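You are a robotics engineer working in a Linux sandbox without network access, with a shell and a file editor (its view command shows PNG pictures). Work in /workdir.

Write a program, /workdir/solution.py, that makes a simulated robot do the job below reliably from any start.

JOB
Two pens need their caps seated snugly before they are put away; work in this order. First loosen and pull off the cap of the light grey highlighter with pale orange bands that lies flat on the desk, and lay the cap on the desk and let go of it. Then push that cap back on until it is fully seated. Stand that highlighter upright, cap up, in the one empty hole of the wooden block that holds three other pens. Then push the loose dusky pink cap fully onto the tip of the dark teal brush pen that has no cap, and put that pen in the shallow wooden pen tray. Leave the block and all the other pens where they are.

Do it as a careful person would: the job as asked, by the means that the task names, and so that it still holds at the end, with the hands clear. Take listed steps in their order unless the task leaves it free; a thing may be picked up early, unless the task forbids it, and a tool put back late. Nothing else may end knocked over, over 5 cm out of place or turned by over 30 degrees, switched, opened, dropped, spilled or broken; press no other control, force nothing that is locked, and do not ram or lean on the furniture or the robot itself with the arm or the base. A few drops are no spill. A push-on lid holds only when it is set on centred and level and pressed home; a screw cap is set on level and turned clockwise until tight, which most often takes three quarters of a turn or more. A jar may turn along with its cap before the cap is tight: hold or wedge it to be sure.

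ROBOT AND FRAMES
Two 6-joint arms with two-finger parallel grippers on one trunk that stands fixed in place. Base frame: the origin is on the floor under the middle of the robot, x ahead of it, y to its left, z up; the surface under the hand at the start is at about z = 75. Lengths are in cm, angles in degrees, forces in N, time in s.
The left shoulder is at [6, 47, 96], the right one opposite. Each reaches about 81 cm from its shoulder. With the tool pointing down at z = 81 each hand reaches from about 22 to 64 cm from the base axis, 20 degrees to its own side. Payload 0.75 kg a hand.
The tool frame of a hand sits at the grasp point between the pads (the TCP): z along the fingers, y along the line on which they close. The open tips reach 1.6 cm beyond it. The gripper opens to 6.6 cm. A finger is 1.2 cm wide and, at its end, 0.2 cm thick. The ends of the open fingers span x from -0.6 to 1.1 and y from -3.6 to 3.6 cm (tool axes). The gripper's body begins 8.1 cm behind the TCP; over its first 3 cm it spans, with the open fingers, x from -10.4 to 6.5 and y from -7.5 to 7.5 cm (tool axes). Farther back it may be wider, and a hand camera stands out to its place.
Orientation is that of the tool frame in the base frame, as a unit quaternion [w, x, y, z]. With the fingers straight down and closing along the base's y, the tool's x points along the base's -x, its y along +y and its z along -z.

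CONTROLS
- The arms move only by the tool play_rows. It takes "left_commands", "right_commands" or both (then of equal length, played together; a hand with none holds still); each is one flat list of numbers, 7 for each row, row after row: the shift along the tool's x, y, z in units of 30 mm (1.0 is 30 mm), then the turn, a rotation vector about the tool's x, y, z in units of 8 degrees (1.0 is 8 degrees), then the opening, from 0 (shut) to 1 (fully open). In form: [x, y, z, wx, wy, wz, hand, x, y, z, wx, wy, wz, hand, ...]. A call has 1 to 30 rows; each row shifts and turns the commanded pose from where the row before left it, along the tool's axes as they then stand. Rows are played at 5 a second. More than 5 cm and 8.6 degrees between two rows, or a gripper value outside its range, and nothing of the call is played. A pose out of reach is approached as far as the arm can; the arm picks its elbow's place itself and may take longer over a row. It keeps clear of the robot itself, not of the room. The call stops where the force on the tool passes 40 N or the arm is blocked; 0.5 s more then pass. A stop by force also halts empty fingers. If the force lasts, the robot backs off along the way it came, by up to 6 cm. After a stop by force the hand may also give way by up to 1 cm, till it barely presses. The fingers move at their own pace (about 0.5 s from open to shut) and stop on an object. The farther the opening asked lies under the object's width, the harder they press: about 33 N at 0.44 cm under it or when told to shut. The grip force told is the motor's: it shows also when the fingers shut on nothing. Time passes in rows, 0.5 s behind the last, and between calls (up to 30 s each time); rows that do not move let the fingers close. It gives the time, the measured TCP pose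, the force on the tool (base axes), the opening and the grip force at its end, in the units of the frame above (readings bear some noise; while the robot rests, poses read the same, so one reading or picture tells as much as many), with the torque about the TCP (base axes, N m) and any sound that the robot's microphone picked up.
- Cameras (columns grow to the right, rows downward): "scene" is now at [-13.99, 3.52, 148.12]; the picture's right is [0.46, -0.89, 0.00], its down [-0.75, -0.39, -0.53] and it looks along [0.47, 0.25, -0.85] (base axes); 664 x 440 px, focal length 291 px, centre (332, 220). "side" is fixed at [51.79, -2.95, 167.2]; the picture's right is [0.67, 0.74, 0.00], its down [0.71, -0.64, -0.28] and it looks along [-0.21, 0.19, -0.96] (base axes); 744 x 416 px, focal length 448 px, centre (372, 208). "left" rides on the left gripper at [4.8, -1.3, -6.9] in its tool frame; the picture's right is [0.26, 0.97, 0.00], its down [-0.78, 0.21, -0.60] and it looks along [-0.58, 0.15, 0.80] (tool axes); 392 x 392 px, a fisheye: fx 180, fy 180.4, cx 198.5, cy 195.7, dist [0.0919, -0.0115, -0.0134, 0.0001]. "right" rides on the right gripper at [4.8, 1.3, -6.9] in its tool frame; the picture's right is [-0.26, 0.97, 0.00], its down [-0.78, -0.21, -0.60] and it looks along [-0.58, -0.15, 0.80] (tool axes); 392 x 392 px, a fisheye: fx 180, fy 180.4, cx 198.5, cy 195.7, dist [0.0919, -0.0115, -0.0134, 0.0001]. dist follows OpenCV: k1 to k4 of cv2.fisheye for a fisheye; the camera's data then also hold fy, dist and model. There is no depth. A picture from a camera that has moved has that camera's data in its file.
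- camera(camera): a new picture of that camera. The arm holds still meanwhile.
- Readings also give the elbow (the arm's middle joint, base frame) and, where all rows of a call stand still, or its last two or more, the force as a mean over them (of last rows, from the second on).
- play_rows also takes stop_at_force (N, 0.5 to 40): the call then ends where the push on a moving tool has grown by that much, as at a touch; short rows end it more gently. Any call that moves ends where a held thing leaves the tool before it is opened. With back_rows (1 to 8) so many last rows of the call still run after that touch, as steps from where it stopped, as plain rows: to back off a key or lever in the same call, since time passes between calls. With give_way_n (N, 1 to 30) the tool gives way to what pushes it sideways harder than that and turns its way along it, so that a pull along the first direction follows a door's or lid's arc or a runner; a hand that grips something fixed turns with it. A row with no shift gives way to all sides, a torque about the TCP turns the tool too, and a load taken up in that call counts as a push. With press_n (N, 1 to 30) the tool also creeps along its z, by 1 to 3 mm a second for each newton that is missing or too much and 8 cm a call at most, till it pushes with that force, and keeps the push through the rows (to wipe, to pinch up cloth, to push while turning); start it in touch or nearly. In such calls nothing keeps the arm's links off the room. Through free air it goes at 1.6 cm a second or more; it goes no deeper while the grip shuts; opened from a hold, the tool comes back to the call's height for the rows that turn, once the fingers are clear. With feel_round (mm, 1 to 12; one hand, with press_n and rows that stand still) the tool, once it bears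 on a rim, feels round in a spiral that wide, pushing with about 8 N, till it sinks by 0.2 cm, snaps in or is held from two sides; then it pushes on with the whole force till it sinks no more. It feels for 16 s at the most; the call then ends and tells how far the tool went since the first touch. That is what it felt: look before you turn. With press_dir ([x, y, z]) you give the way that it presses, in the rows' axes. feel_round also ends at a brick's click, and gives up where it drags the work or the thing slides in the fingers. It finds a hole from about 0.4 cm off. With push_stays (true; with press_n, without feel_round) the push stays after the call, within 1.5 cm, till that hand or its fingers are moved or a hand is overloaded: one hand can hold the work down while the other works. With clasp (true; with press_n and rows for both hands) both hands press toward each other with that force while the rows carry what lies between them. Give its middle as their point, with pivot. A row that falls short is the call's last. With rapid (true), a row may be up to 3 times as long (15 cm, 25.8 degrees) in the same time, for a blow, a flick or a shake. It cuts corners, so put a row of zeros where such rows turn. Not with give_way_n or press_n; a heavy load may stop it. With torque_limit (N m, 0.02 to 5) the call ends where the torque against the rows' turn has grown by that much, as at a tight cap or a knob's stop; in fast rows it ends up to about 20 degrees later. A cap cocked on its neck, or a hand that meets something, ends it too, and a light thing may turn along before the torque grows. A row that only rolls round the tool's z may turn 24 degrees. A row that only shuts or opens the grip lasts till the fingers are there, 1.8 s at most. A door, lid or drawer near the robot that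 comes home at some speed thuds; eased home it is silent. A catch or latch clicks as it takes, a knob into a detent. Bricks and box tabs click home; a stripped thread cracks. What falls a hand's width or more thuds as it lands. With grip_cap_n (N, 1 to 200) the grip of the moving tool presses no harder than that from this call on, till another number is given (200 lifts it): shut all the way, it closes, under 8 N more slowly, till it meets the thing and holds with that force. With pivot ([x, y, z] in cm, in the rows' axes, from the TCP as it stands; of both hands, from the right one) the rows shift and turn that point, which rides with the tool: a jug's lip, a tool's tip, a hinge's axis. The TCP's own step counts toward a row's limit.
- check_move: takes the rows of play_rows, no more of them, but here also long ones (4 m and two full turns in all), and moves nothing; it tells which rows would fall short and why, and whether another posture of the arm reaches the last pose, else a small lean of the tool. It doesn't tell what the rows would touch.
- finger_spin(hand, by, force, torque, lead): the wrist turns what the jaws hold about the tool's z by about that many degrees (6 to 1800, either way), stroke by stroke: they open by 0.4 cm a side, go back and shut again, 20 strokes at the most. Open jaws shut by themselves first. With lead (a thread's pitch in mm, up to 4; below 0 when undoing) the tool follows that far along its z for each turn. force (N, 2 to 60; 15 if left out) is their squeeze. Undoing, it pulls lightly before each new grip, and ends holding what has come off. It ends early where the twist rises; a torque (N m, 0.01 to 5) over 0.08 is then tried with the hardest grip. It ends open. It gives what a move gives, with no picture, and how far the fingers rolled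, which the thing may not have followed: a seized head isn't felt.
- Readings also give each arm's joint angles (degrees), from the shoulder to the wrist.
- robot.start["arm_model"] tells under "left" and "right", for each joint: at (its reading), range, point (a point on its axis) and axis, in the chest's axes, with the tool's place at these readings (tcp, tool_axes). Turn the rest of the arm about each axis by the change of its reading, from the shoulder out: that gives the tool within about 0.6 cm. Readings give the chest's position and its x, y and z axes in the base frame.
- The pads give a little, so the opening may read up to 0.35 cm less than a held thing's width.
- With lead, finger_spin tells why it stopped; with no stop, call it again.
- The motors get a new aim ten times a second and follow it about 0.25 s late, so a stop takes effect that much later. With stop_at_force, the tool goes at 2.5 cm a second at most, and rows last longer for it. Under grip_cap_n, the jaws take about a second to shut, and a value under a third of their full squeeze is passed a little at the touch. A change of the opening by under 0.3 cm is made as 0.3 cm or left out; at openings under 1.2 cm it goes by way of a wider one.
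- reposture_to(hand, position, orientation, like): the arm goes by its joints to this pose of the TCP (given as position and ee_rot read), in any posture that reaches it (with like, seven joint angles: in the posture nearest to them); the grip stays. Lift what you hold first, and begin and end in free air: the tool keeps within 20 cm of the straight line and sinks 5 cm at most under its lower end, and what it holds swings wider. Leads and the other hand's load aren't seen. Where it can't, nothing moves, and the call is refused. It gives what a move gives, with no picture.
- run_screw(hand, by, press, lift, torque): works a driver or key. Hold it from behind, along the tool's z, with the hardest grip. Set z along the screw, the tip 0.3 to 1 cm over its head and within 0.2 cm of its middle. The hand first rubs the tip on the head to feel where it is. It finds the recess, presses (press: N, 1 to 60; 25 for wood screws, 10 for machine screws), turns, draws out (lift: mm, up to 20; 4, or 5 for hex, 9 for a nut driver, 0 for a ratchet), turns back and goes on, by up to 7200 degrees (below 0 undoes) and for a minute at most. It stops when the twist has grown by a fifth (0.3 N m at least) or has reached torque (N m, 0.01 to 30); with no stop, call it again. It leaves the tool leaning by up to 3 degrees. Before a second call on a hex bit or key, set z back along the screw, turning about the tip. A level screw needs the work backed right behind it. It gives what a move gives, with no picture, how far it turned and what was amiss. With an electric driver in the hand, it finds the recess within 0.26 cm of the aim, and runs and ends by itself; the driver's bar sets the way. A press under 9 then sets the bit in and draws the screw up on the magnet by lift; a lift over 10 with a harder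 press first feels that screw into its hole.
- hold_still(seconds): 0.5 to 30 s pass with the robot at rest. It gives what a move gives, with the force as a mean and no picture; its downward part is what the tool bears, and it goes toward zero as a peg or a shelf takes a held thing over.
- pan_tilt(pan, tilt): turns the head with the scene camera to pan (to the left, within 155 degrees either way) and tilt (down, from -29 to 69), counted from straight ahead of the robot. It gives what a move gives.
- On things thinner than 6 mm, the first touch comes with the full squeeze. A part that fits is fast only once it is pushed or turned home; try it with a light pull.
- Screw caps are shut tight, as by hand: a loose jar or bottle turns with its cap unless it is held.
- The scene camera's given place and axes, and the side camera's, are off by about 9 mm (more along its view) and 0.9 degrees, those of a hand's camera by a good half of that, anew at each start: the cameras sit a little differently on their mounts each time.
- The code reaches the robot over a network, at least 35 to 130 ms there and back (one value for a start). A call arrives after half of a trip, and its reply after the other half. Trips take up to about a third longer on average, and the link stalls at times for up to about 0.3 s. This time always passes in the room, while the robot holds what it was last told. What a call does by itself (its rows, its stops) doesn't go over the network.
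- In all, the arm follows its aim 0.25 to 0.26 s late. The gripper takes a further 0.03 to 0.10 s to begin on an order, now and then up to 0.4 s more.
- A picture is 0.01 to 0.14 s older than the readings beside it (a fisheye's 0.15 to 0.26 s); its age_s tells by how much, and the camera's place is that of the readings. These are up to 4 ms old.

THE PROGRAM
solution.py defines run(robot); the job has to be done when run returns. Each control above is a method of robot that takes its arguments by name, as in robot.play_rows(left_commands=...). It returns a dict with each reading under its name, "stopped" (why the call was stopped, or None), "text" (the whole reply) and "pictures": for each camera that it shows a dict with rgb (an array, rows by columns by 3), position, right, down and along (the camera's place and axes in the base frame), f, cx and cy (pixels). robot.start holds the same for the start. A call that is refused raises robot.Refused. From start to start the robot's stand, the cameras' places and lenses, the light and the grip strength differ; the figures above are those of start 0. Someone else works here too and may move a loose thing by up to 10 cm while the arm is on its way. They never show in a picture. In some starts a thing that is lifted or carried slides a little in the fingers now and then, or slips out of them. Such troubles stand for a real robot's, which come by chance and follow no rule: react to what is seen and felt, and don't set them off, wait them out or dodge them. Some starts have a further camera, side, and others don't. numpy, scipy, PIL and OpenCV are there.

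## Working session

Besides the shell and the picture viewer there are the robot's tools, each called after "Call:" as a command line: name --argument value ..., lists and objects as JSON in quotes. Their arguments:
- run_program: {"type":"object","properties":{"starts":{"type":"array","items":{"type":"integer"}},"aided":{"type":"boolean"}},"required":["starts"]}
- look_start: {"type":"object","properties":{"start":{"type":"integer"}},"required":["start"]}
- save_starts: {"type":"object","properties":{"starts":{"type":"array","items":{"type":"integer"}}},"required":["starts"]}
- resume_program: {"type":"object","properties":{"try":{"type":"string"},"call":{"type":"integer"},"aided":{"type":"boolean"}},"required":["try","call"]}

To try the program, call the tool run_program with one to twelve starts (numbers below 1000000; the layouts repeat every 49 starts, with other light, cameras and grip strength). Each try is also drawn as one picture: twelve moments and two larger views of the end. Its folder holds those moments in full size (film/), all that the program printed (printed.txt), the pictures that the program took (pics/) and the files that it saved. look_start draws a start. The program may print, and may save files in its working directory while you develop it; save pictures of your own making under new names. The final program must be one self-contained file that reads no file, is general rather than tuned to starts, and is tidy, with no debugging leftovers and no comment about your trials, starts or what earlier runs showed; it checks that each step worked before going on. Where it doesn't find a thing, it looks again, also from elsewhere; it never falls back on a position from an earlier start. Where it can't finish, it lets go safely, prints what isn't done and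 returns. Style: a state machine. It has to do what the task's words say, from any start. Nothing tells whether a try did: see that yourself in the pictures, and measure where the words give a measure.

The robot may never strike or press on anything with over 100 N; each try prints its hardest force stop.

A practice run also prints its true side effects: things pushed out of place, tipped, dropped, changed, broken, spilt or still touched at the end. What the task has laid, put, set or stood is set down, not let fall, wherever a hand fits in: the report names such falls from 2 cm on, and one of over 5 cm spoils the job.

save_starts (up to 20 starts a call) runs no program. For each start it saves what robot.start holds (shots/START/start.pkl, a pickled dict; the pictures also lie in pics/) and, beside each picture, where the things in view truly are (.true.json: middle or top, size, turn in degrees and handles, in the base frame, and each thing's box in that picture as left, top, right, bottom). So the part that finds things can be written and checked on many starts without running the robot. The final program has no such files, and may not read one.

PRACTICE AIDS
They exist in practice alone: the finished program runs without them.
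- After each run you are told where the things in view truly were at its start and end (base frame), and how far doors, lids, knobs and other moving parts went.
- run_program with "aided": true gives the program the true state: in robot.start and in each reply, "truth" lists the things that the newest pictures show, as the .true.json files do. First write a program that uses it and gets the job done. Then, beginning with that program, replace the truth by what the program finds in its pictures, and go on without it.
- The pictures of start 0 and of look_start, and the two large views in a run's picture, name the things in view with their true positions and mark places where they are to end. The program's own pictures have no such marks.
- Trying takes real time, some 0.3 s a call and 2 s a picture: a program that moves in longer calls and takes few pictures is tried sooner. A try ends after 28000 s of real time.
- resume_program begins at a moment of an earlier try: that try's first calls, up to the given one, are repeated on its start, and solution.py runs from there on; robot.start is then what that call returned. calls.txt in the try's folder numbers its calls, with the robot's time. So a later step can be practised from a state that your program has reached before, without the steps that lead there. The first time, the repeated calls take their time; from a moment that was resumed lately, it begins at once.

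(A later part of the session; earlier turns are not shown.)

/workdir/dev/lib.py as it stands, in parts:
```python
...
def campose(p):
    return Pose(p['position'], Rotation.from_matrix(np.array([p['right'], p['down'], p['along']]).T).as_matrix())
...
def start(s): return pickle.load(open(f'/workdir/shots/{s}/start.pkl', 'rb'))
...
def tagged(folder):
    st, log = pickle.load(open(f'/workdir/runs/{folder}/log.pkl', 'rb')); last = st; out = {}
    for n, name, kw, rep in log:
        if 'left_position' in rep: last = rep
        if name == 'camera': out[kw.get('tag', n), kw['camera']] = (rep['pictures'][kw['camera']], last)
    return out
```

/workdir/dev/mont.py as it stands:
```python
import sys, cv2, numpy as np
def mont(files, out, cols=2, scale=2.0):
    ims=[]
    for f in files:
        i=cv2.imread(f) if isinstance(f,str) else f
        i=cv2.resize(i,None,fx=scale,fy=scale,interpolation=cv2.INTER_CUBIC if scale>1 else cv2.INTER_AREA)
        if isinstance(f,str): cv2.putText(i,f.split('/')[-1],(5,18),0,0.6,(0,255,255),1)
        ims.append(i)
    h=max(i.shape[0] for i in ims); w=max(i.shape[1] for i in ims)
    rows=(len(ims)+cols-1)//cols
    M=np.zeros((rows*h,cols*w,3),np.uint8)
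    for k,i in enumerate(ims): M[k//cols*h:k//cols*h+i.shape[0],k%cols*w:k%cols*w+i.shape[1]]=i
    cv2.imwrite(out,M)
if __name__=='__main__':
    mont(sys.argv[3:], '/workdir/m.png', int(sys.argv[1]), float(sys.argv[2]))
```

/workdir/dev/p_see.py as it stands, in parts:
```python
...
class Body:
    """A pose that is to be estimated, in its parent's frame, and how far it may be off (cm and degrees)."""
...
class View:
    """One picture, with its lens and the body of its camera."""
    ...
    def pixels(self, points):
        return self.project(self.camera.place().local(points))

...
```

```bash
cd /workdir/dev; cat lib.py; cat dbg.py; cat e7.py; cat t2.py
```

```text
import sys, os, pickle, json, glob, time
for f in os.environ.get('PARTS', 'p_geom p_arm p_see p_shape').split():
    exec(compile(open(f'/workdir/dev/{f}.py').read(), f + '.py', 'exec'))
np.set_printoptions(precision=2, suppress=True, linewidth=200)
from mont import mont
def tool(rep, side):
    w, x, y, z = rep[side + '_ee_rot']; return Pose(rep[side + '_position'], Rotation.from_quat([x, y, z, w]).as_matrix())
def campose(p):
    return Pose(p['position'], Rotation.from_matrix(np.array([p['right'], p['down'], p['along']]).T).as_matrix())
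def shots(folder):
    """(n, side, picture, last readings, truth)"""
    st, log = pickle.load(open(f'/workdir/runs/{folder}/log.pkl', 'rb'))
    last = st; out = [(0, c, p, st, {t['name']: t for t in st.get('truth', [])}) for c, p in st['pictures'].items()]
    for n, name, kw, rep in log:
        if 'left_position' in rep: last = rep
        for c, p in rep.get('pictures', {}).items(): out.append((n, c, p, last, {t['name']: t for t in rep.get('truth', [])}))
    return out
def start(s): return pickle.load(open(f'/workdir/shots/{s}/start.pkl', 'rb'))
def overlay(view, items, Z=3, reach=3, crop=None, text=''):
    im = cv2.resize(np.ascontiguousarray(view.rgb[..., ::-1]), None, fx=Z, fy=Z, interpolation=cv2.INTER_CUBIC)
    cs, _ = cv2.findContours(cv2.resize((view.clear > .5).astype(np.uint8), None, fx=Z, fy=Z, interpolation=cv2.INTER_NEAREST), cv2.RETR_LIST, cv2.CHAIN_APPROX_NONE)
    cv2.drawContours(im, cs, -1, (90, 60, 0), 1)
    allp = []
    for shape, pose in items:
        pts, nor, found, good = view.measure(shape, pose, reach); px = view.pixels(pts); allp.append(px)
        for p, n, f, g in zip(px, nor, found, good / shape.weight):
            a = tuple(np.round(((p + .5) * Z - .5) * 16).clip(-1e5, 1e5).astype(int).tolist()); b = tuple(np.round(((p + n * f + .5) * Z - .5) * 16).clip(-1e5, 1e5).astype(int).tolist())
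            if g > .15: cv2.line(im, a, b, (255, 0, 255), 1, cv2.LINE_AA, 4)
            cv2.circle(im, a, 20, (0, int(255 * min(1, 2 * g)), int(255 * min(1, 2 - 2 * g))), -1, cv2.LINE_AA, 4)
    if crop:
        allp = np.vstack(allp); c = (np.clip(allp, 0, np.array(view.rgb.shape[1::-1])).max(0) + np.clip(allp, 0, np.array(view.rgb.shape[1::-1])).min(0)) / 2 * Z
        im = cv2.getRectSubPix(im, (int(crop[0] * Z), int(crop[1] * Z)), (float(round(c[0])) + .5, float(round(c[1])) + .5))
    cv2.putText(im, text, (4, 14), 0, .45, (0, 0, 0), 3); cv2.putText(im, text, (4, 14), 0, .45, (255, 255, 255), 1)
    return im
def filepic(path):
    p = json.load(open(path + '.json')); p['rgb'] = np.ascontiguousarray(cv2.imread(path + '.png')[..., ::-1]); return p
I0 = Pose([0, 0, 0], np.eye(3))
_cal = {}
def mount(s, side):
    if (s, side) not in _cal:
        st = start(s) if isinstance(s, int) else pickle.load(open(f'/workdir/runs/{s}/log.pkl', 'rb'))[0]
        p = st['pictures'][side]; m = tool(st, side).inverse() * campose(p)
        v = View(p, Body(m, [0] * 6)); b = Body(I0, [.5, .5, .5, .3, .3, .3]); sh = Fingers(st[side + '_gripper_width'])
        b.pose = climb(v, sh, b)[0][1]; fit([(v, sh, b)]); _cal[s, side] = b.pose.inverse() * m
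    return _cal[s, side]
def rectify(view, pose, x0, x1, S=60, half=1.0):
    e = pose.local(view.camera.place().p); t = unit(np.cross(EX, e))
    xs = np.arange(x0, x1, 1 / S); ys = np.arange(-half, half, 1 / S)
    P = pose.point(xs[None, :, None] * EX + ys[:, None, None] * t)
    im = cv2.remap(np.ascontiguousarray(view.rgb[..., ::-1]), view.pixels(P).astype(np.float32), None, cv2.INTER_CUBIC)
    return im
def drawprof(im, rod, x0, S=60, half=1.0):
    im = im.copy()
    for a, b, r0, r1, c in rod.pieces:
        for sg in (1, -1): cv2.line(im, (int((a - x0) * S), int((half + sg * r0) * S)), (int((b - x0) * S), int((half + sg * r1) * S)), (0, 255, 0), 1)
        cv2.line(im, (int((a - x0) * S), int((half + r0) * S)), (int((a - x0) * S), int((half + r0) * S) + 8), (0, 255, 0), 1)
    for k in range(int(np.ceil(x0)), int(x0 + im.shape[1] / S) + 1):
        cv2.line(im, (int((k - x0) * S), 0), (int((k - x0) * S), 8), (0, 0, 0), 1); cv2.putText(im, str(k), (int((k - x0) * S) + 2, 14), 0, .4, (0, 0, 0), 1)
    return im
def tagged(folder):
    st, log = pickle.load(open(f'/workdir/runs/{folder}/log.pkl', 'rb')); last = st; out = {}
    for n, name, kw, rep in log:
        if 'left_position' in rep: last = rep
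        if name == 'camera': out[kw.get('tag', n), kw['camera']] = (rep['pictures'][kw['camera']], last)
    return out


import pickle, time, traceback
np.set_printoptions(precision=2, suppress=True, linewidth=200)
LOG = open('log.txt', 'w')
def say(*a):
    print(*a, file=LOG, flush=True)
class Spy:
    def __init__(s, robot):
        s.r = robot; s.start = robot.start; s.Refused = robot.Refused; s.log = []; s.n = 0; s.last = robot.start; s.truth = {}
        s.upd(robot.start)
    def upd(s, rep):
        for t in rep.get('truth', []): s.truth[t['name']] = dict(t, call=s.n)
    def __getattr__(s, name):
        def call(**kw):
            rep = getattr(s.r, name)(**kw); s.n += 1
            if 'time' in rep: s.last = rep
            s.upd(rep)
            s.log.append((s.n, name, kw, rep))
            if rep.get('stopped') or 'sound' in rep.get('text', '') or 'hear' in rep.get('text', ''):
                say('  !!', s.n, name, rep.get('stopped'), [l for l in rep['text'].split('\n') if 'sound' in l or 'hear' in l])
            return rep
        return call
    def save(s):
        pickle.dump((s.start, s.log), open('log.pkl', 'wb'))
def restore_aims(rig, folder, call):
    st, log = pickle.load(open(f'/workdir/runs/{folder}/log.pkl', 'rb'))
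    for a in rig.arms:
        b = Arm(st, a.side); P = b.chain.pose(b.q)
        for n, name, kw, rep in log:
            if n > call: break
            for r in np.reshape(kw.get(a.side + '_commands', []), (-1, 7)):
                P = P * Pose(r[:3] * 3, rotation(rad(r[3:6] * 8))); a.opening = r[6]
        a.aim = a.chain.solve(P, a.q)[0]; say('aim-q', np.degrees(a.aim - a.q))
def looking(arm, target, way, distance, spin_list=range(-180, 180, 20)):
    """Best tool pose whose camera looks along way at target."""
    best = (-99, None)
    for spin in spin_list:
        Rc = turning(UP, way) @ rotation(UP * rad(spin))
        g = Pose(target - way * distance, Rc @ rotation(EX * rad(-20))) * arm.mount.inverse()
        m = arm.chain.margin(arm.chain.posture(g))
        if m > best[0]: best = (m, g)
    return best
def run(robot):
    robot = Spy(robot); rig = Rig(robot); L, R = rig.arms
    def tr(n): return np.array(robot.truth[n].get('centre', robot.truth[n].get('top')))
    def cam(c, tag):
        robot.camera(camera=c); robot.log[-1][2]['tag'] = tag
    def hover(a, p, axis, lean, roll, hs, tag):
        F = grasp_frame(axis, rotation(axis * rad(roll)) @ -UP, lean); g = Pose(p - F @ PINCH, F)
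        for k, h in enumerate(hs):
            if k == 0: rig.travel(a, g.shifted(h * UP))
            else: rig.move({a: g.shifted(h * UP)})
            cam(a.side, f'{tag}{h}')
            if k == 0: rig.grip(a, 3.0)
        rig.move({a: g.shifted(10 * UP)})
    park = {a: Pose([30, 0, 100] + 42 * a.outward, grasp_frame(-EX, -UP, 0)) for a in rig.arms}
    try:
        rig.boxes['b'] = (level([52, 3, 82], 0), np.array([3, 11, 7]))
        for a in rig.arms: rig.travel(a, park[a])
        rig.read(robot.pan_tilt(pan=5, tilt=50)); cam('scene', 'scene')
        s = tr('apricot highlighter')[1] + 3; S = s * EY
        rig.boxes['b'] = (level([52, 8 + s, 78], 0), np.array([2.3, 5.6, 3])); rig.boxes['p'] = (level([52, 9.3 + s, 84], 0), np.array([.7, 3.2, 5]))
        for a, y in ((R, -12), (L, 22)):
            F = grasp_frame(EX, -UP, 30); rig.travel(a, Pose([36, y, 100], F)); cam(a.side, 'survey')
        rig.travel(L, park[L])
        hover(R, np.array([52.9, -3 + s, 75.55]), EX, 28, 10, (9, 3.5), 'marker')
        hover(R, np.array([35, 7 + s, 75.6]), EX, 28, 10, (9, 3.5), 'pink')
        rig.travel(R, park[R])
        hover(L, np.array([51, 23 + s, 75.5]), -EX, 10, 15, (9, 3.5), 'brush')
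        hover(L, np.array([35.5, 18.5 + s, 76.1]), EX, 20, 0, (10, 4), 'tray')
        hover(L, np.array([38, 52 + s, 75.5]), EX, 10, 0, (15,), 'other')
        hole = np.array([52, 4.1 + s, 80.8])
        way = unit(heading(-15) * np.cos(rad(40)) - UP * np.sin(rad(40)))
        m, g = looking(L, hole + 2 * UP, way, 19); say('left look', m, g.p)
        rig.grip(L, 6.6); rig.travel(L, g)
        rig.grip(R, 1.0)
        F = grasp_frame(-UP, heading(80), 28); g = Pose(hole - F @ PINCH, F)
        rig.travel(R, g.shifted(9 * UP - 4 * heading(80))); cam('right', 'hole0')
        rig.move({R: g.shifted(7.3 * UP - heading(80))}); cam('right', 'hole1'); cam('left', 'hole1')
    except Exception:
        say(traceback.format_exc())
    finally:
        robot.save()
from lib import *
MW=Rod('w',MARKER_BARREL+MARKER_CAP); BB=Rod('b',BRUSH_BARREL+BRUSH_TIP); PC=Rod('p',BRUSH_CAP)
class Len:
    def __init__(s,r): s.__dict__.update(r.__dict__); s.edges=r.edges
    def likeness(s,step): return np.clip((step*s.contrast).sum(-1)/(s.contrast**2).sum(-1)*1.5,0,1)
SH={0:0,1:-10,3:0,11:-5,16:-10,18:0}
rect={'marker':[],'brush':[],'pink':[]}; stats={}
for s in SH:
    T=tagged(f'010_start{s}')
    for name,rod,pose,side in (('marker',MW,level([58,-3+SH[s],75.55],0),'right'),('brush',BB,level([48.95,23+SH[s],75.5],180),'left'),('pink',PC,level([38,7+SH[s],75.6],180),'right')):
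        for tag,c in ((name+'9',side),(name+'3.5',side),('survey',side),('scene','scene')):
            p,last=T[tag,c]
            cam=tool(last,c)*mount(s,c) if c!='scene' else campose(p)
            v=View(p,Body(cam,[0]*6)); b=Body(pose,[1.5,1.5,1,0,4,3] if c!='scene' else [2,2,0,0,0,3])
            sh=Len(rod); r=climb(v,sh,b,pull=.005); b.pose=r[0][1]; fit([(v,sh,b)])
            _,px,n,d=v.trace(rod,b.pose.p[None],b.pose.R[None])
            step=(v.sample(v.features,px-n*d[...,None])-v.sample(v.features,px+n*d[...,None]))[0]
            for e in np.unique(rod.contrast,axis=0):
                m=(rod.contrast==e).all(1)
                stats.setdefault((name,tuple(e.round(2).tolist()),'near' if tag[-1] in '95' else tag),[]).append(np.median(step[m],0))
            if c!='scene' and name!='pink': print(s,tag,name,round(v.rate(sh,b.pose),2),round(v.rate(rod,b.pose),2),b.pose.p-pose.p,np.degrees(b.offset()[4:]))
            if tag.endswith('3.5') and s in (0,1,3,16) and name!='marker' : rect[name].append(drawprof(rectify(v,b.pose,rod.back-.5,rod.front+.5,90),rod,rod.back-.5,90))
for k in sorted(stats): a=np.array(stats[k]); print(k,a.mean(0),a.std(0))
B=np.vstack(rect['brush']); P=np.vstack([np.hstack(rect['pink'][:2]),np.hstack(rect['pink'][2:])]); P=np.pad(P,((0,0),(0,B.shape[1]-P.shape[1]),(0,0)))
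cv2.imwrite('/workdir/m.png',np.vstack([B,P]))
```

```bash
cd /workdir/dev; cat mont.py; cat > v1.py <<'E'
from lib import *
T=tagged('010_start0'); print(list(T))
ims=[np.ascontiguousarray(T[k][0]['rgb'][...,::-1]) for k in T if k[1]!='scene']
rows=[np.hstack((ims[i:i+5]+[ims[0]*0]*5)[:5]) for i in range(0,len(ims),5)]
cv2.imwrite('/workdir/m.png',np.vstack(rows))
cv2.imwrite('/workdir/m2.png',cv2.resize(T['scene','scene'][0]['rgb'][...,::-1],None,fx=2,fy=2,interpolation=cv2.INTER_CUBIC))
E
python v1.py; cat e6.py
```

```text
import sys, cv2, numpy as np
def mont(files, out, cols=2, scale=2.0):
    ims=[]
    for f in files:
        i=cv2.imread(f) if isinstance(f,str) else f
        i=cv2.resize(i,None,fx=scale,fy=scale,interpolation=cv2.INTER_CUBIC if scale>1 else cv2.INTER_AREA)
        if isinstance(f,str): cv2.putText(i,f.split('/')[-1],(5,18),0,0.6,(0,255,255),1)
        ims.append(i)
    h=max(i.shape[0] for i in ims); w=max(i.shape[1] for i in ims)
    rows=(len(ims)+cols-1)//cols
    M=np.zeros((rows*h,cols*w,3),np.uint8)
    for k,i in enumerate(ims): M[k//cols*h:k//cols*h+i.shape[0],k%cols*w:k%cols*w+i.shape[1]]=i
    cv2.imwrite(out,M)
if __name__=='__main__':
    mont(sys.argv[3:], '/workdir/m.png', int(sys.argv[1]), float(sys.argv[2]))
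[('scene', 'scene'), ('survey', 'right'), ('survey', 'left'), ('marker9', 'right'), ('marker3.5', 'right'), ('pink9', 'right'), ('pink3.5', 'right'), ('brush9', 'left'), ('brush3.5', 'left'), ('tray10', 'left'), ('tray4', 'left'), ('other15', 'left'), ('hole0', 'right'), ('hole1', 'right'), ('hole1', 'left')]
K = np.array([110, 200, 200, 55, 55, 55.]) * 100
def run(robot):
    robot = Spy(robot); rig = Rig(robot); L, R = rig.arms
    restore_aims(rig, '007_start2', 33)
    def cam(c, names=('apricot highlighter', 'apricot highlighter cap')):
        robot.camera(camera=c)
        say(robot.n, [(robot.truth[n]['centre'], robot.truth[n]['yaw'], robot.truth[n]['tilt']) for n in names], 'd', round(norm(tr(names[0]) - tr(names[1])), 2))
    def tr(n): return np.array(robot.truth[n]['centre'])
    try:
        cam('left')
        ax = unit(tr('apricot highlighter cap') - tr('apricot highlighter'))
        q0 = {a: a.q.copy() for a in rig.arms}; p0 = {a: a.pose for a in rig.arms}; aim0 = {a: a.aim.copy() for a in rig.arms}
        def push(F, tag):
            aims = {}
            for a, sg in ((R, 1), (L, -1)):
                J = a.chain.jacobian(a.q)[1]
                aims[a] = [aim0[a] + J[:3].T @ (sg * F * ax) / K] * 3
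            rig.play(aims)
            for x in (R, L): say(robot.n, tag, F, x.side, x.pose.p - p0[x].p, np.degrees(rotation_vector(x.pose.R @ p0[x].R.T)), 'F', x.force, 'aim-q', np.degrees(x.aim - x.q), x.width)
        for F in np.arange(-1, -12, -1):
            push(F, 'pull')
            if 'pop' in rig.heard: break
        cam('left'); cam('right')
        for F in np.arange(0, 27, 2):
            push(F, 'push')
            if F % 4 == 0: cam('left')
            if 'heard' in rig.heard: say(rig.heard); break
        cam('left'); cam('right')
        for F in np.arange(0, -12, -1):
            push(F, 'pull')
            if 'pop' in rig.heard: break
        cam('left')
    except Exception:
        say(traceback.format_exc())
    finally:
        robot.save()
```

View /workdir/m.png

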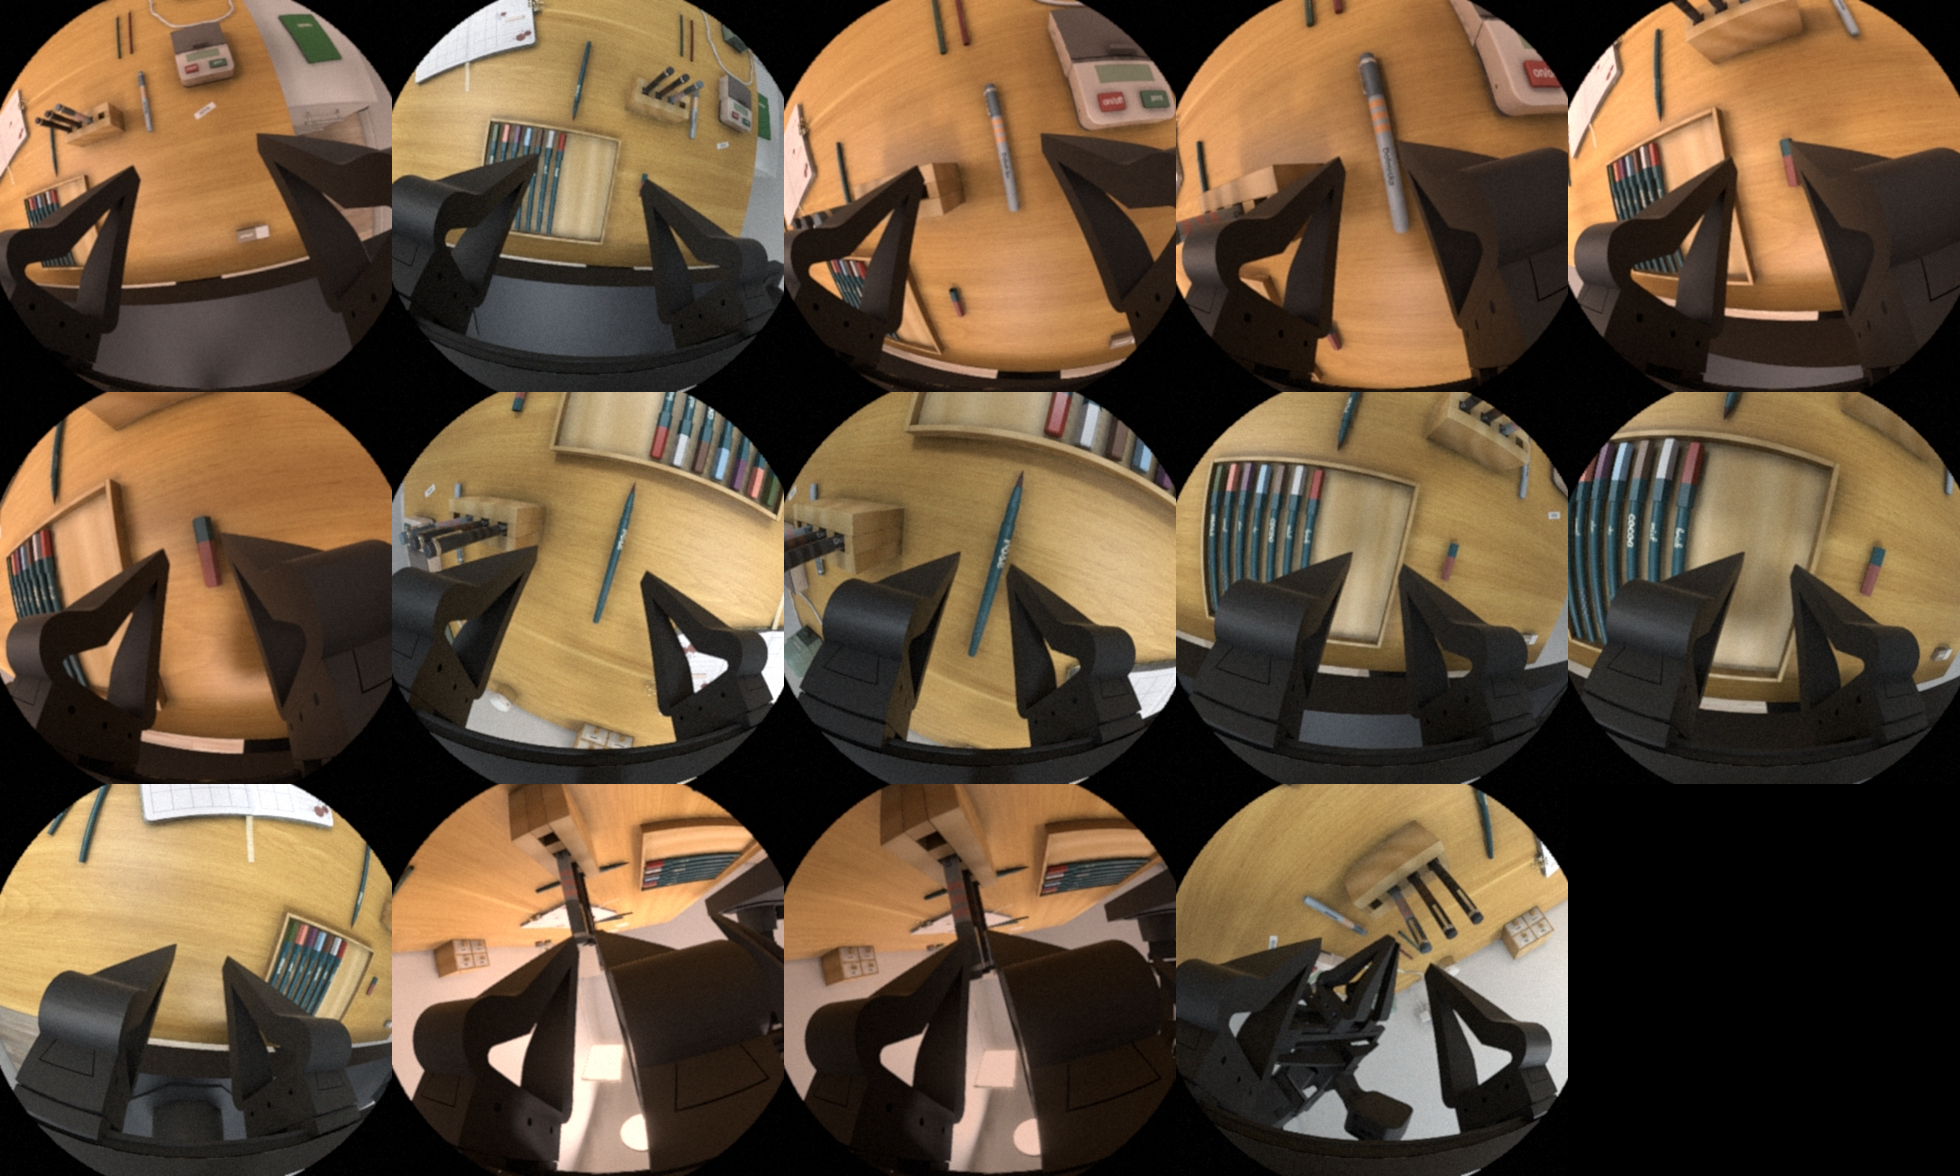

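View /workdir/m2.png

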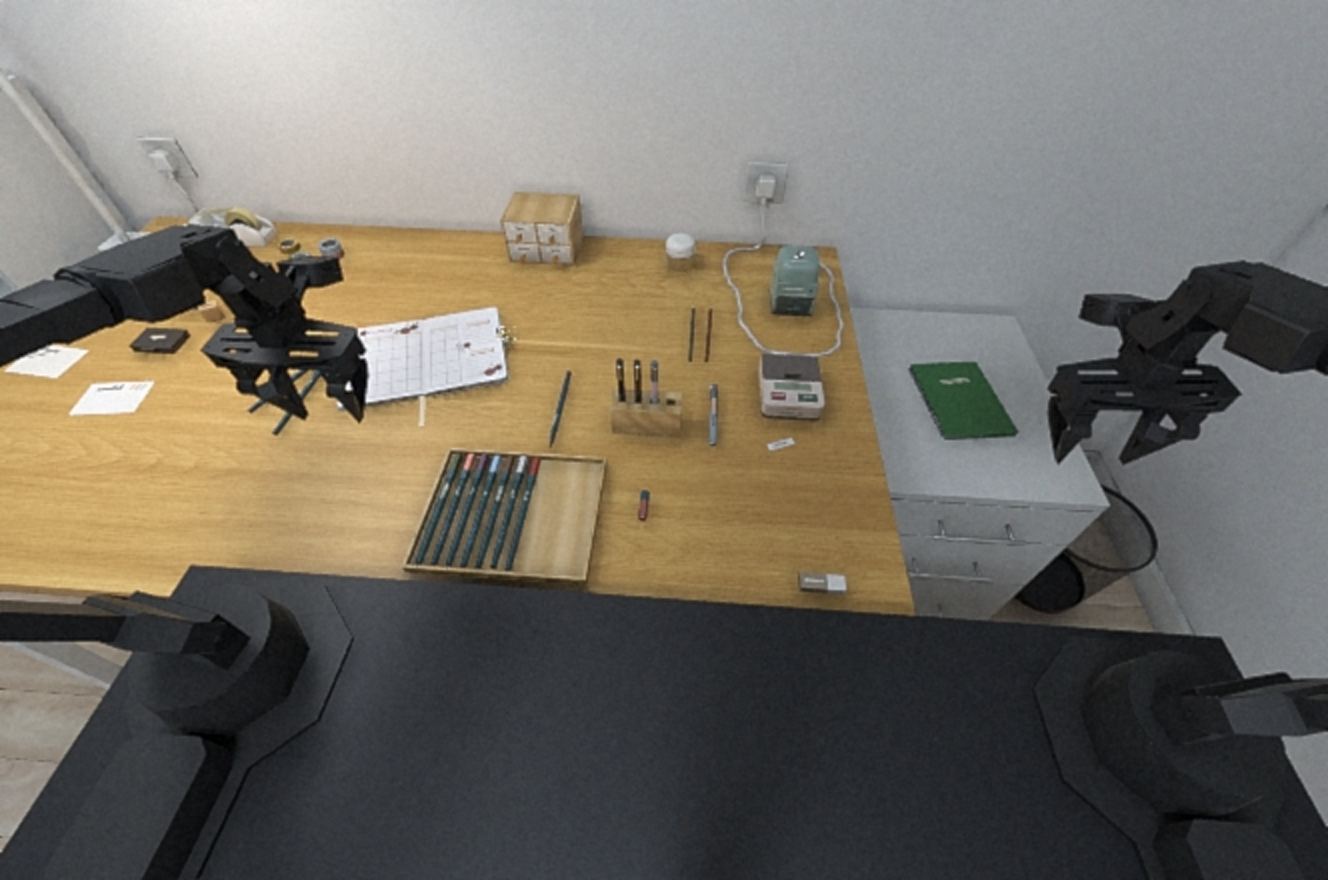

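```bash
cd /workdir/dev; cat > v2.py <<'E'
from lib import *
SH={0:0,1:-10,3:0,11:-5,16:-10,18:0}
ims=[]
for s in (0,1,11,16):
    T=tagged(f'010_start{s}')
    for k,half in ((('hole1','right'),70),(('hole1','left'),70),(('survey','right'),60),(('scene','scene'),35)):
        p,last=T[k]; v=View(p,Body(campose(p),[0]*6))
        c=v.pixels(np.array([52,6+SH[s],80.]))
        im=cv2.getRectSubPix(np.ascontiguousarray(p['rgb'][...,::-1]),(2*half,2*half),(float(round(c[0])),float(max(round(c[1]),half))))
        ims.append(cv2.resize(im,(420,420),interpolation=cv2.INTER_CUBIC))
mont(ims,'/workdir/m.png',4,1)
E
python v2.py; python - <<'E'
import pickle,json
st=pickle.load(open('/workdir/shots/0/start.pkl','rb'))
print(st['arm_model']['right']['range'])
for t in json.load(open('/workdir/shots/0/pics/000_scene.true.json')) if isinstance(json.load(open('/workdir/shots/0/pics/000_scene.true.json')),list) else json.load(open('/workdir/shots/0/pics/000_scene.true.json')).get('things',[]): print({k:v for k,v in t.items() if k!='box'})
E
```

```text
[[-175.0, 175.0], [-104.0, 70.0], [0.0, 0.0], [2.0, 178.0], [-175.0, 175.0], [-105.0, 126.0], [-175.0, 175.0]]
{'name': 'apricot highlighter', 'centre': [54.2, -3.0, 75.6], 'size': [1.1, 1.1, 12.4], 'yaw': -90.0, 'tilt': 90, 'foot_top_z': [75.0, 76.1]}
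{'name': "marker stand's hole", 'top': [52.0, 4.1, 75.4], 'size': [1.4, 1.4], 'yaw': -90.0}
{'name': 'rose brush pen', 'centre': [54.1, 23.0, 75.5], 'size': [1.0, 1.0, 17.9], 'yaw': -90.0, 'tilt': 90, 'foot_top_z': [75.0, 76.0]}
{'name': 'pen tray', 'top': [33.0, 26.0, 75.5], 'size': [24.0, 19.8], 'yaw': -90.0}
{'name': 'blush highlighter cap', 'centre': [51.9, 6.7, 87.2], 'size': [1.4, 1.1, 3.6], 'yaw': 0.0, 'tilt': 0, 'foot_top_z': [85.4, 89.0]}
{'name': 'sepia fineliner cap', 'centre': [51.9, 9.3, 87.2], 'size': [1.4, 1.1, 3.6], 'yaw': 0.0, 'tilt': 0, 'foot_top_z': [85.4, 89.0]}
{'name': 'black fineliner cap', 'centre': [51.9, 11.9, 87.2], 'size': [1.4, 1.1, 3.6], 'yaw': 0.0, 'tilt': 0, 'foot_top_z': [85.4, 89.0]}
{'name': 'rose pen cap', 'centre': [35.6, 7.0, 75.6], 'size': [1.4, 1.2, 4.8], 'yaw': -90.0, 'tilt': 91, 'foot_top_z': [75.0, 76.2]}
{'name': 'blush highlighter', 'centre': [52.0, 6.7, 81.6], 'size': [1.1, 1.1, 12.4], 'yaw': 0.0, 'tilt': 0, 'foot_top_z': [75.4, 87.8]}
{'name': 'sepia fineliner', 'centre': [52.0, 9.3, 81.6], 'size': [1.1, 1.1, 12.4], 'yaw': 0.0, 'tilt': 0, 'foot_top_z': [75.4, 87.8]}
{'name': 'black fineliner', 'centre': [52.0, 11.9, 81.6], 'size': [1.1, 1.1, 12.4], 'yaw': 0.0, 'tilt': 0, 'foot_top_z': [75.4, 87.8]}
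{'name': 'marker stand', 'centre': [52.0, 8.0, 77.9], 'size': [11.2, 4.6, 5.8], 'yaw': -90.0, 'tilt': 0, 'foot_top_z': [75.0, 80.8]}
{'name': 'misspelt label', 'centre': [49.5, -14.0, 75.0], 'size': [4.4, 1.2, 0.0], 'yaw': -66.0, 'tilt': 0, 'foot_top_z': [75.0, 75.0]}
{'name': 'eraser', 'centre': [25.0, -18.0, 75.6], 'size': [6.0, 2.2, 1.2], 'yaw': -90.0, 'tilt': 0, 'foot_top_z': [75.0, 76.2]}
{'name': "label printer's power key", 'centre': [56.6, -13.4, 78.8], 'handles': [[56.6, -13.4, 79.1]], 'moves': 'slides', 'axis': [0.0, 0.0, -1.0], 'now': -0.0, 'shut_open': [0.0, 0.2]}
{'name': 'brick brush pen', 'centre': [32.5, 24.3, 76.0], 'size': [1.0, 1.0, 17.9], 'yaw': -90.0, 'tilt': 90, 'foot_top_z': [75.5, 76.6]}
```

View /workdir/m.png

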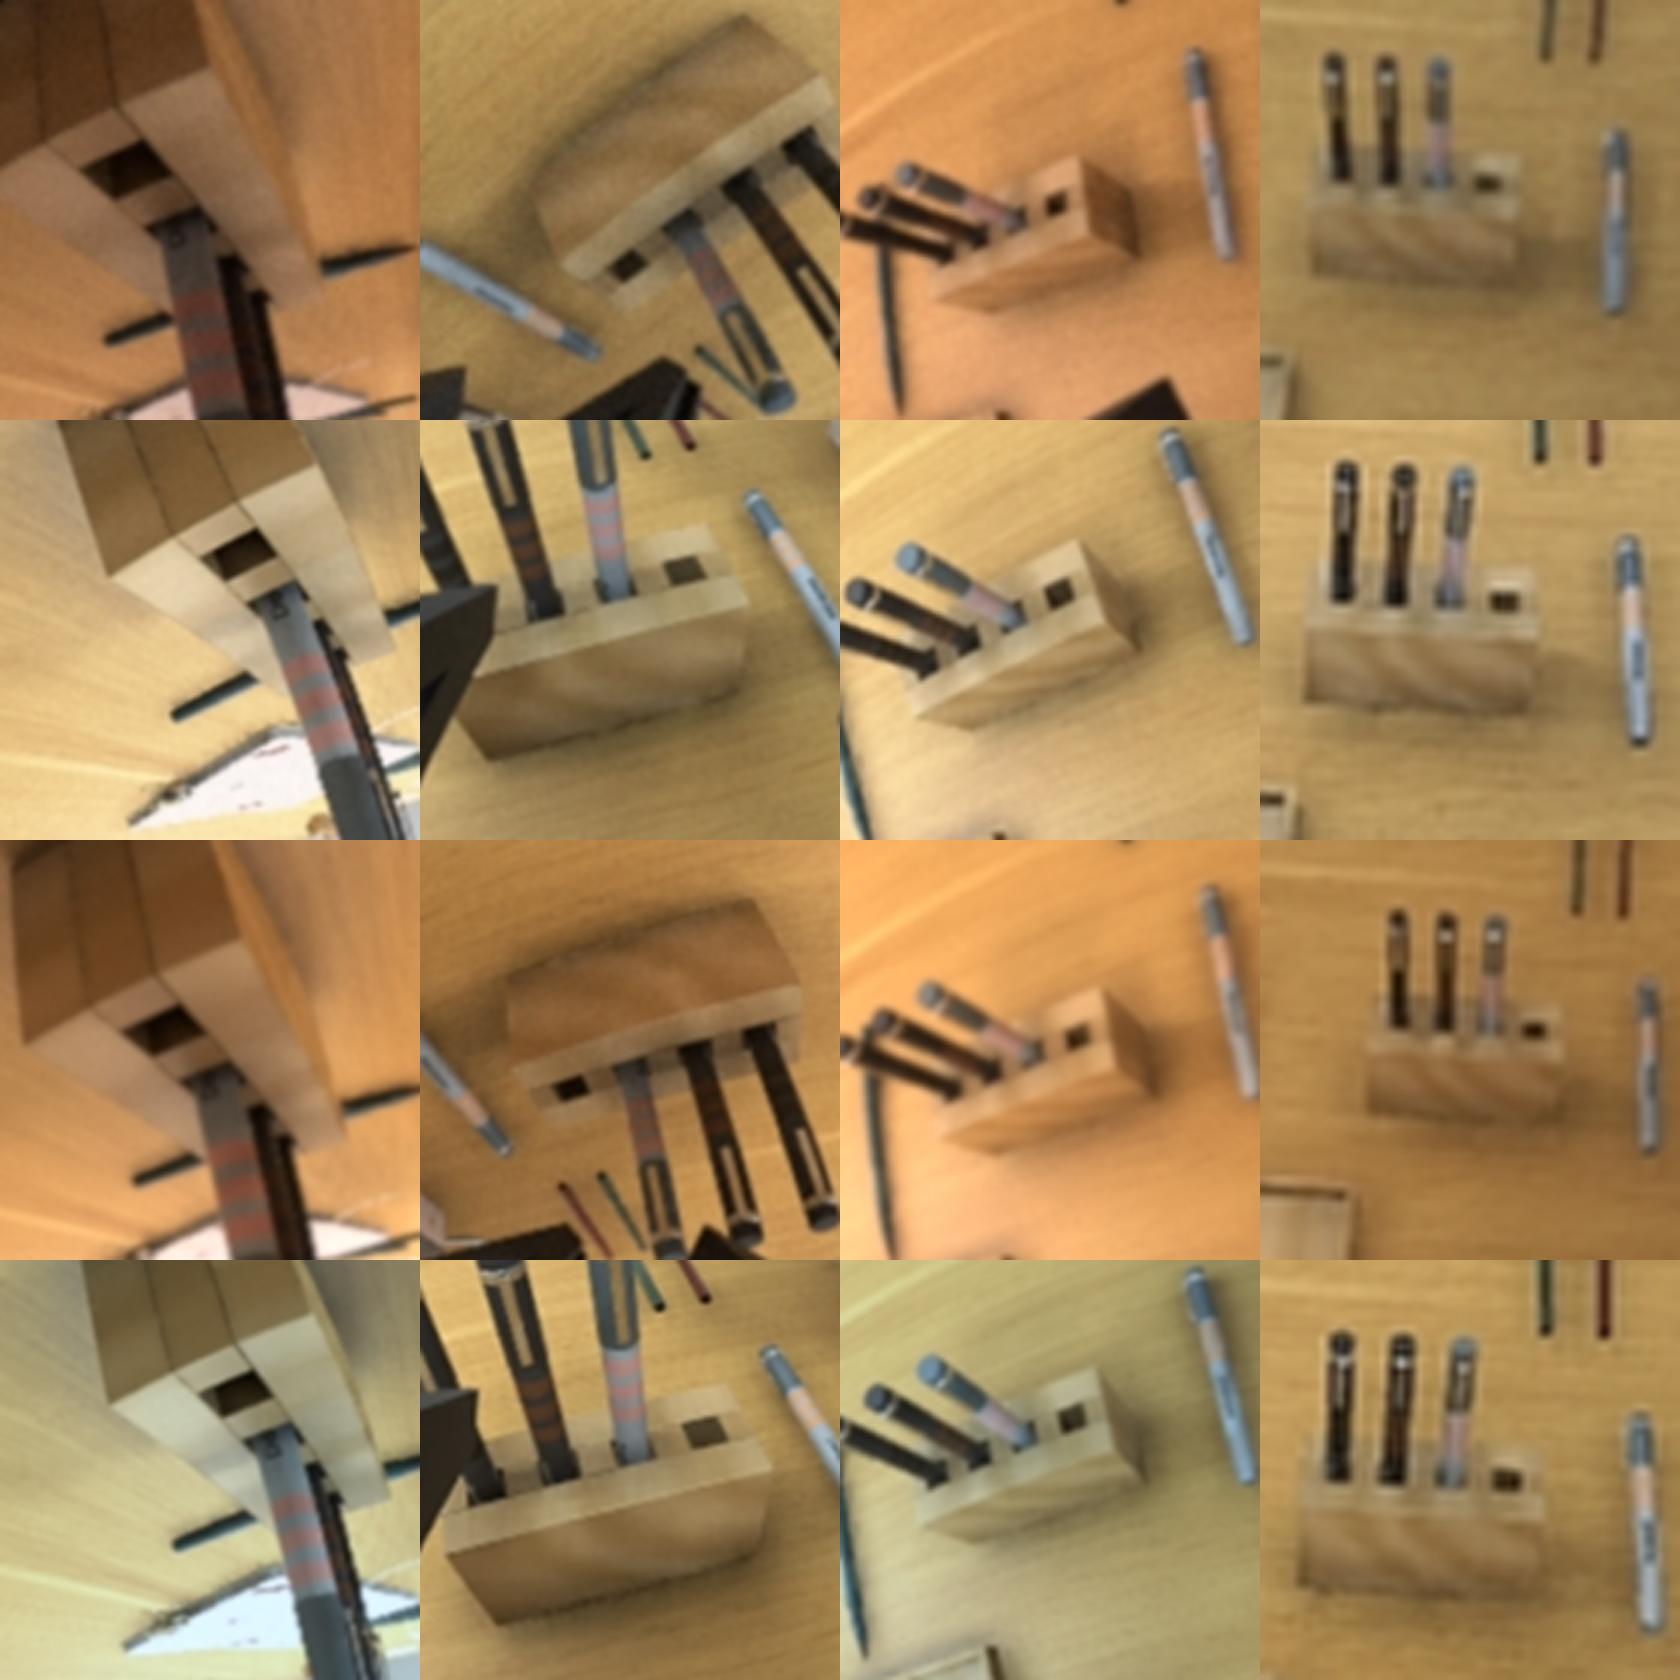

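```bash
cd /workdir/dev; cat > v2.py <<'E'
from lib import *
SH={0:0,1:-10,3:0,11:-5,16:-10,18:0}
ims=[]
for s in (0,1,16):
    T=tagged(f'010_start{s}')
    for k,half in ((('tray10','left'),120),(('tray4','left'),160),(('scene','scene'),60)):
        p,last=T[k]; v=View(p,Body(campose(p),[0]*6))
        c=v.pixels(np.array([33,24+SH[s],76.]))
        im=cv2.getRectSubPix(np.ascontiguousarray(p['rgb'][...,::-1]),(2*half,2*half),(float(max(round(c[0]),half)),float(max(round(c[1]),half))))
        ims.append(cv2.resize(im,(560,560),interpolation=cv2.INTER_CUBIC))
mont(ims,'/workdir/m.png',3,1)
E
python v2.py
```

```text
(no output)
```

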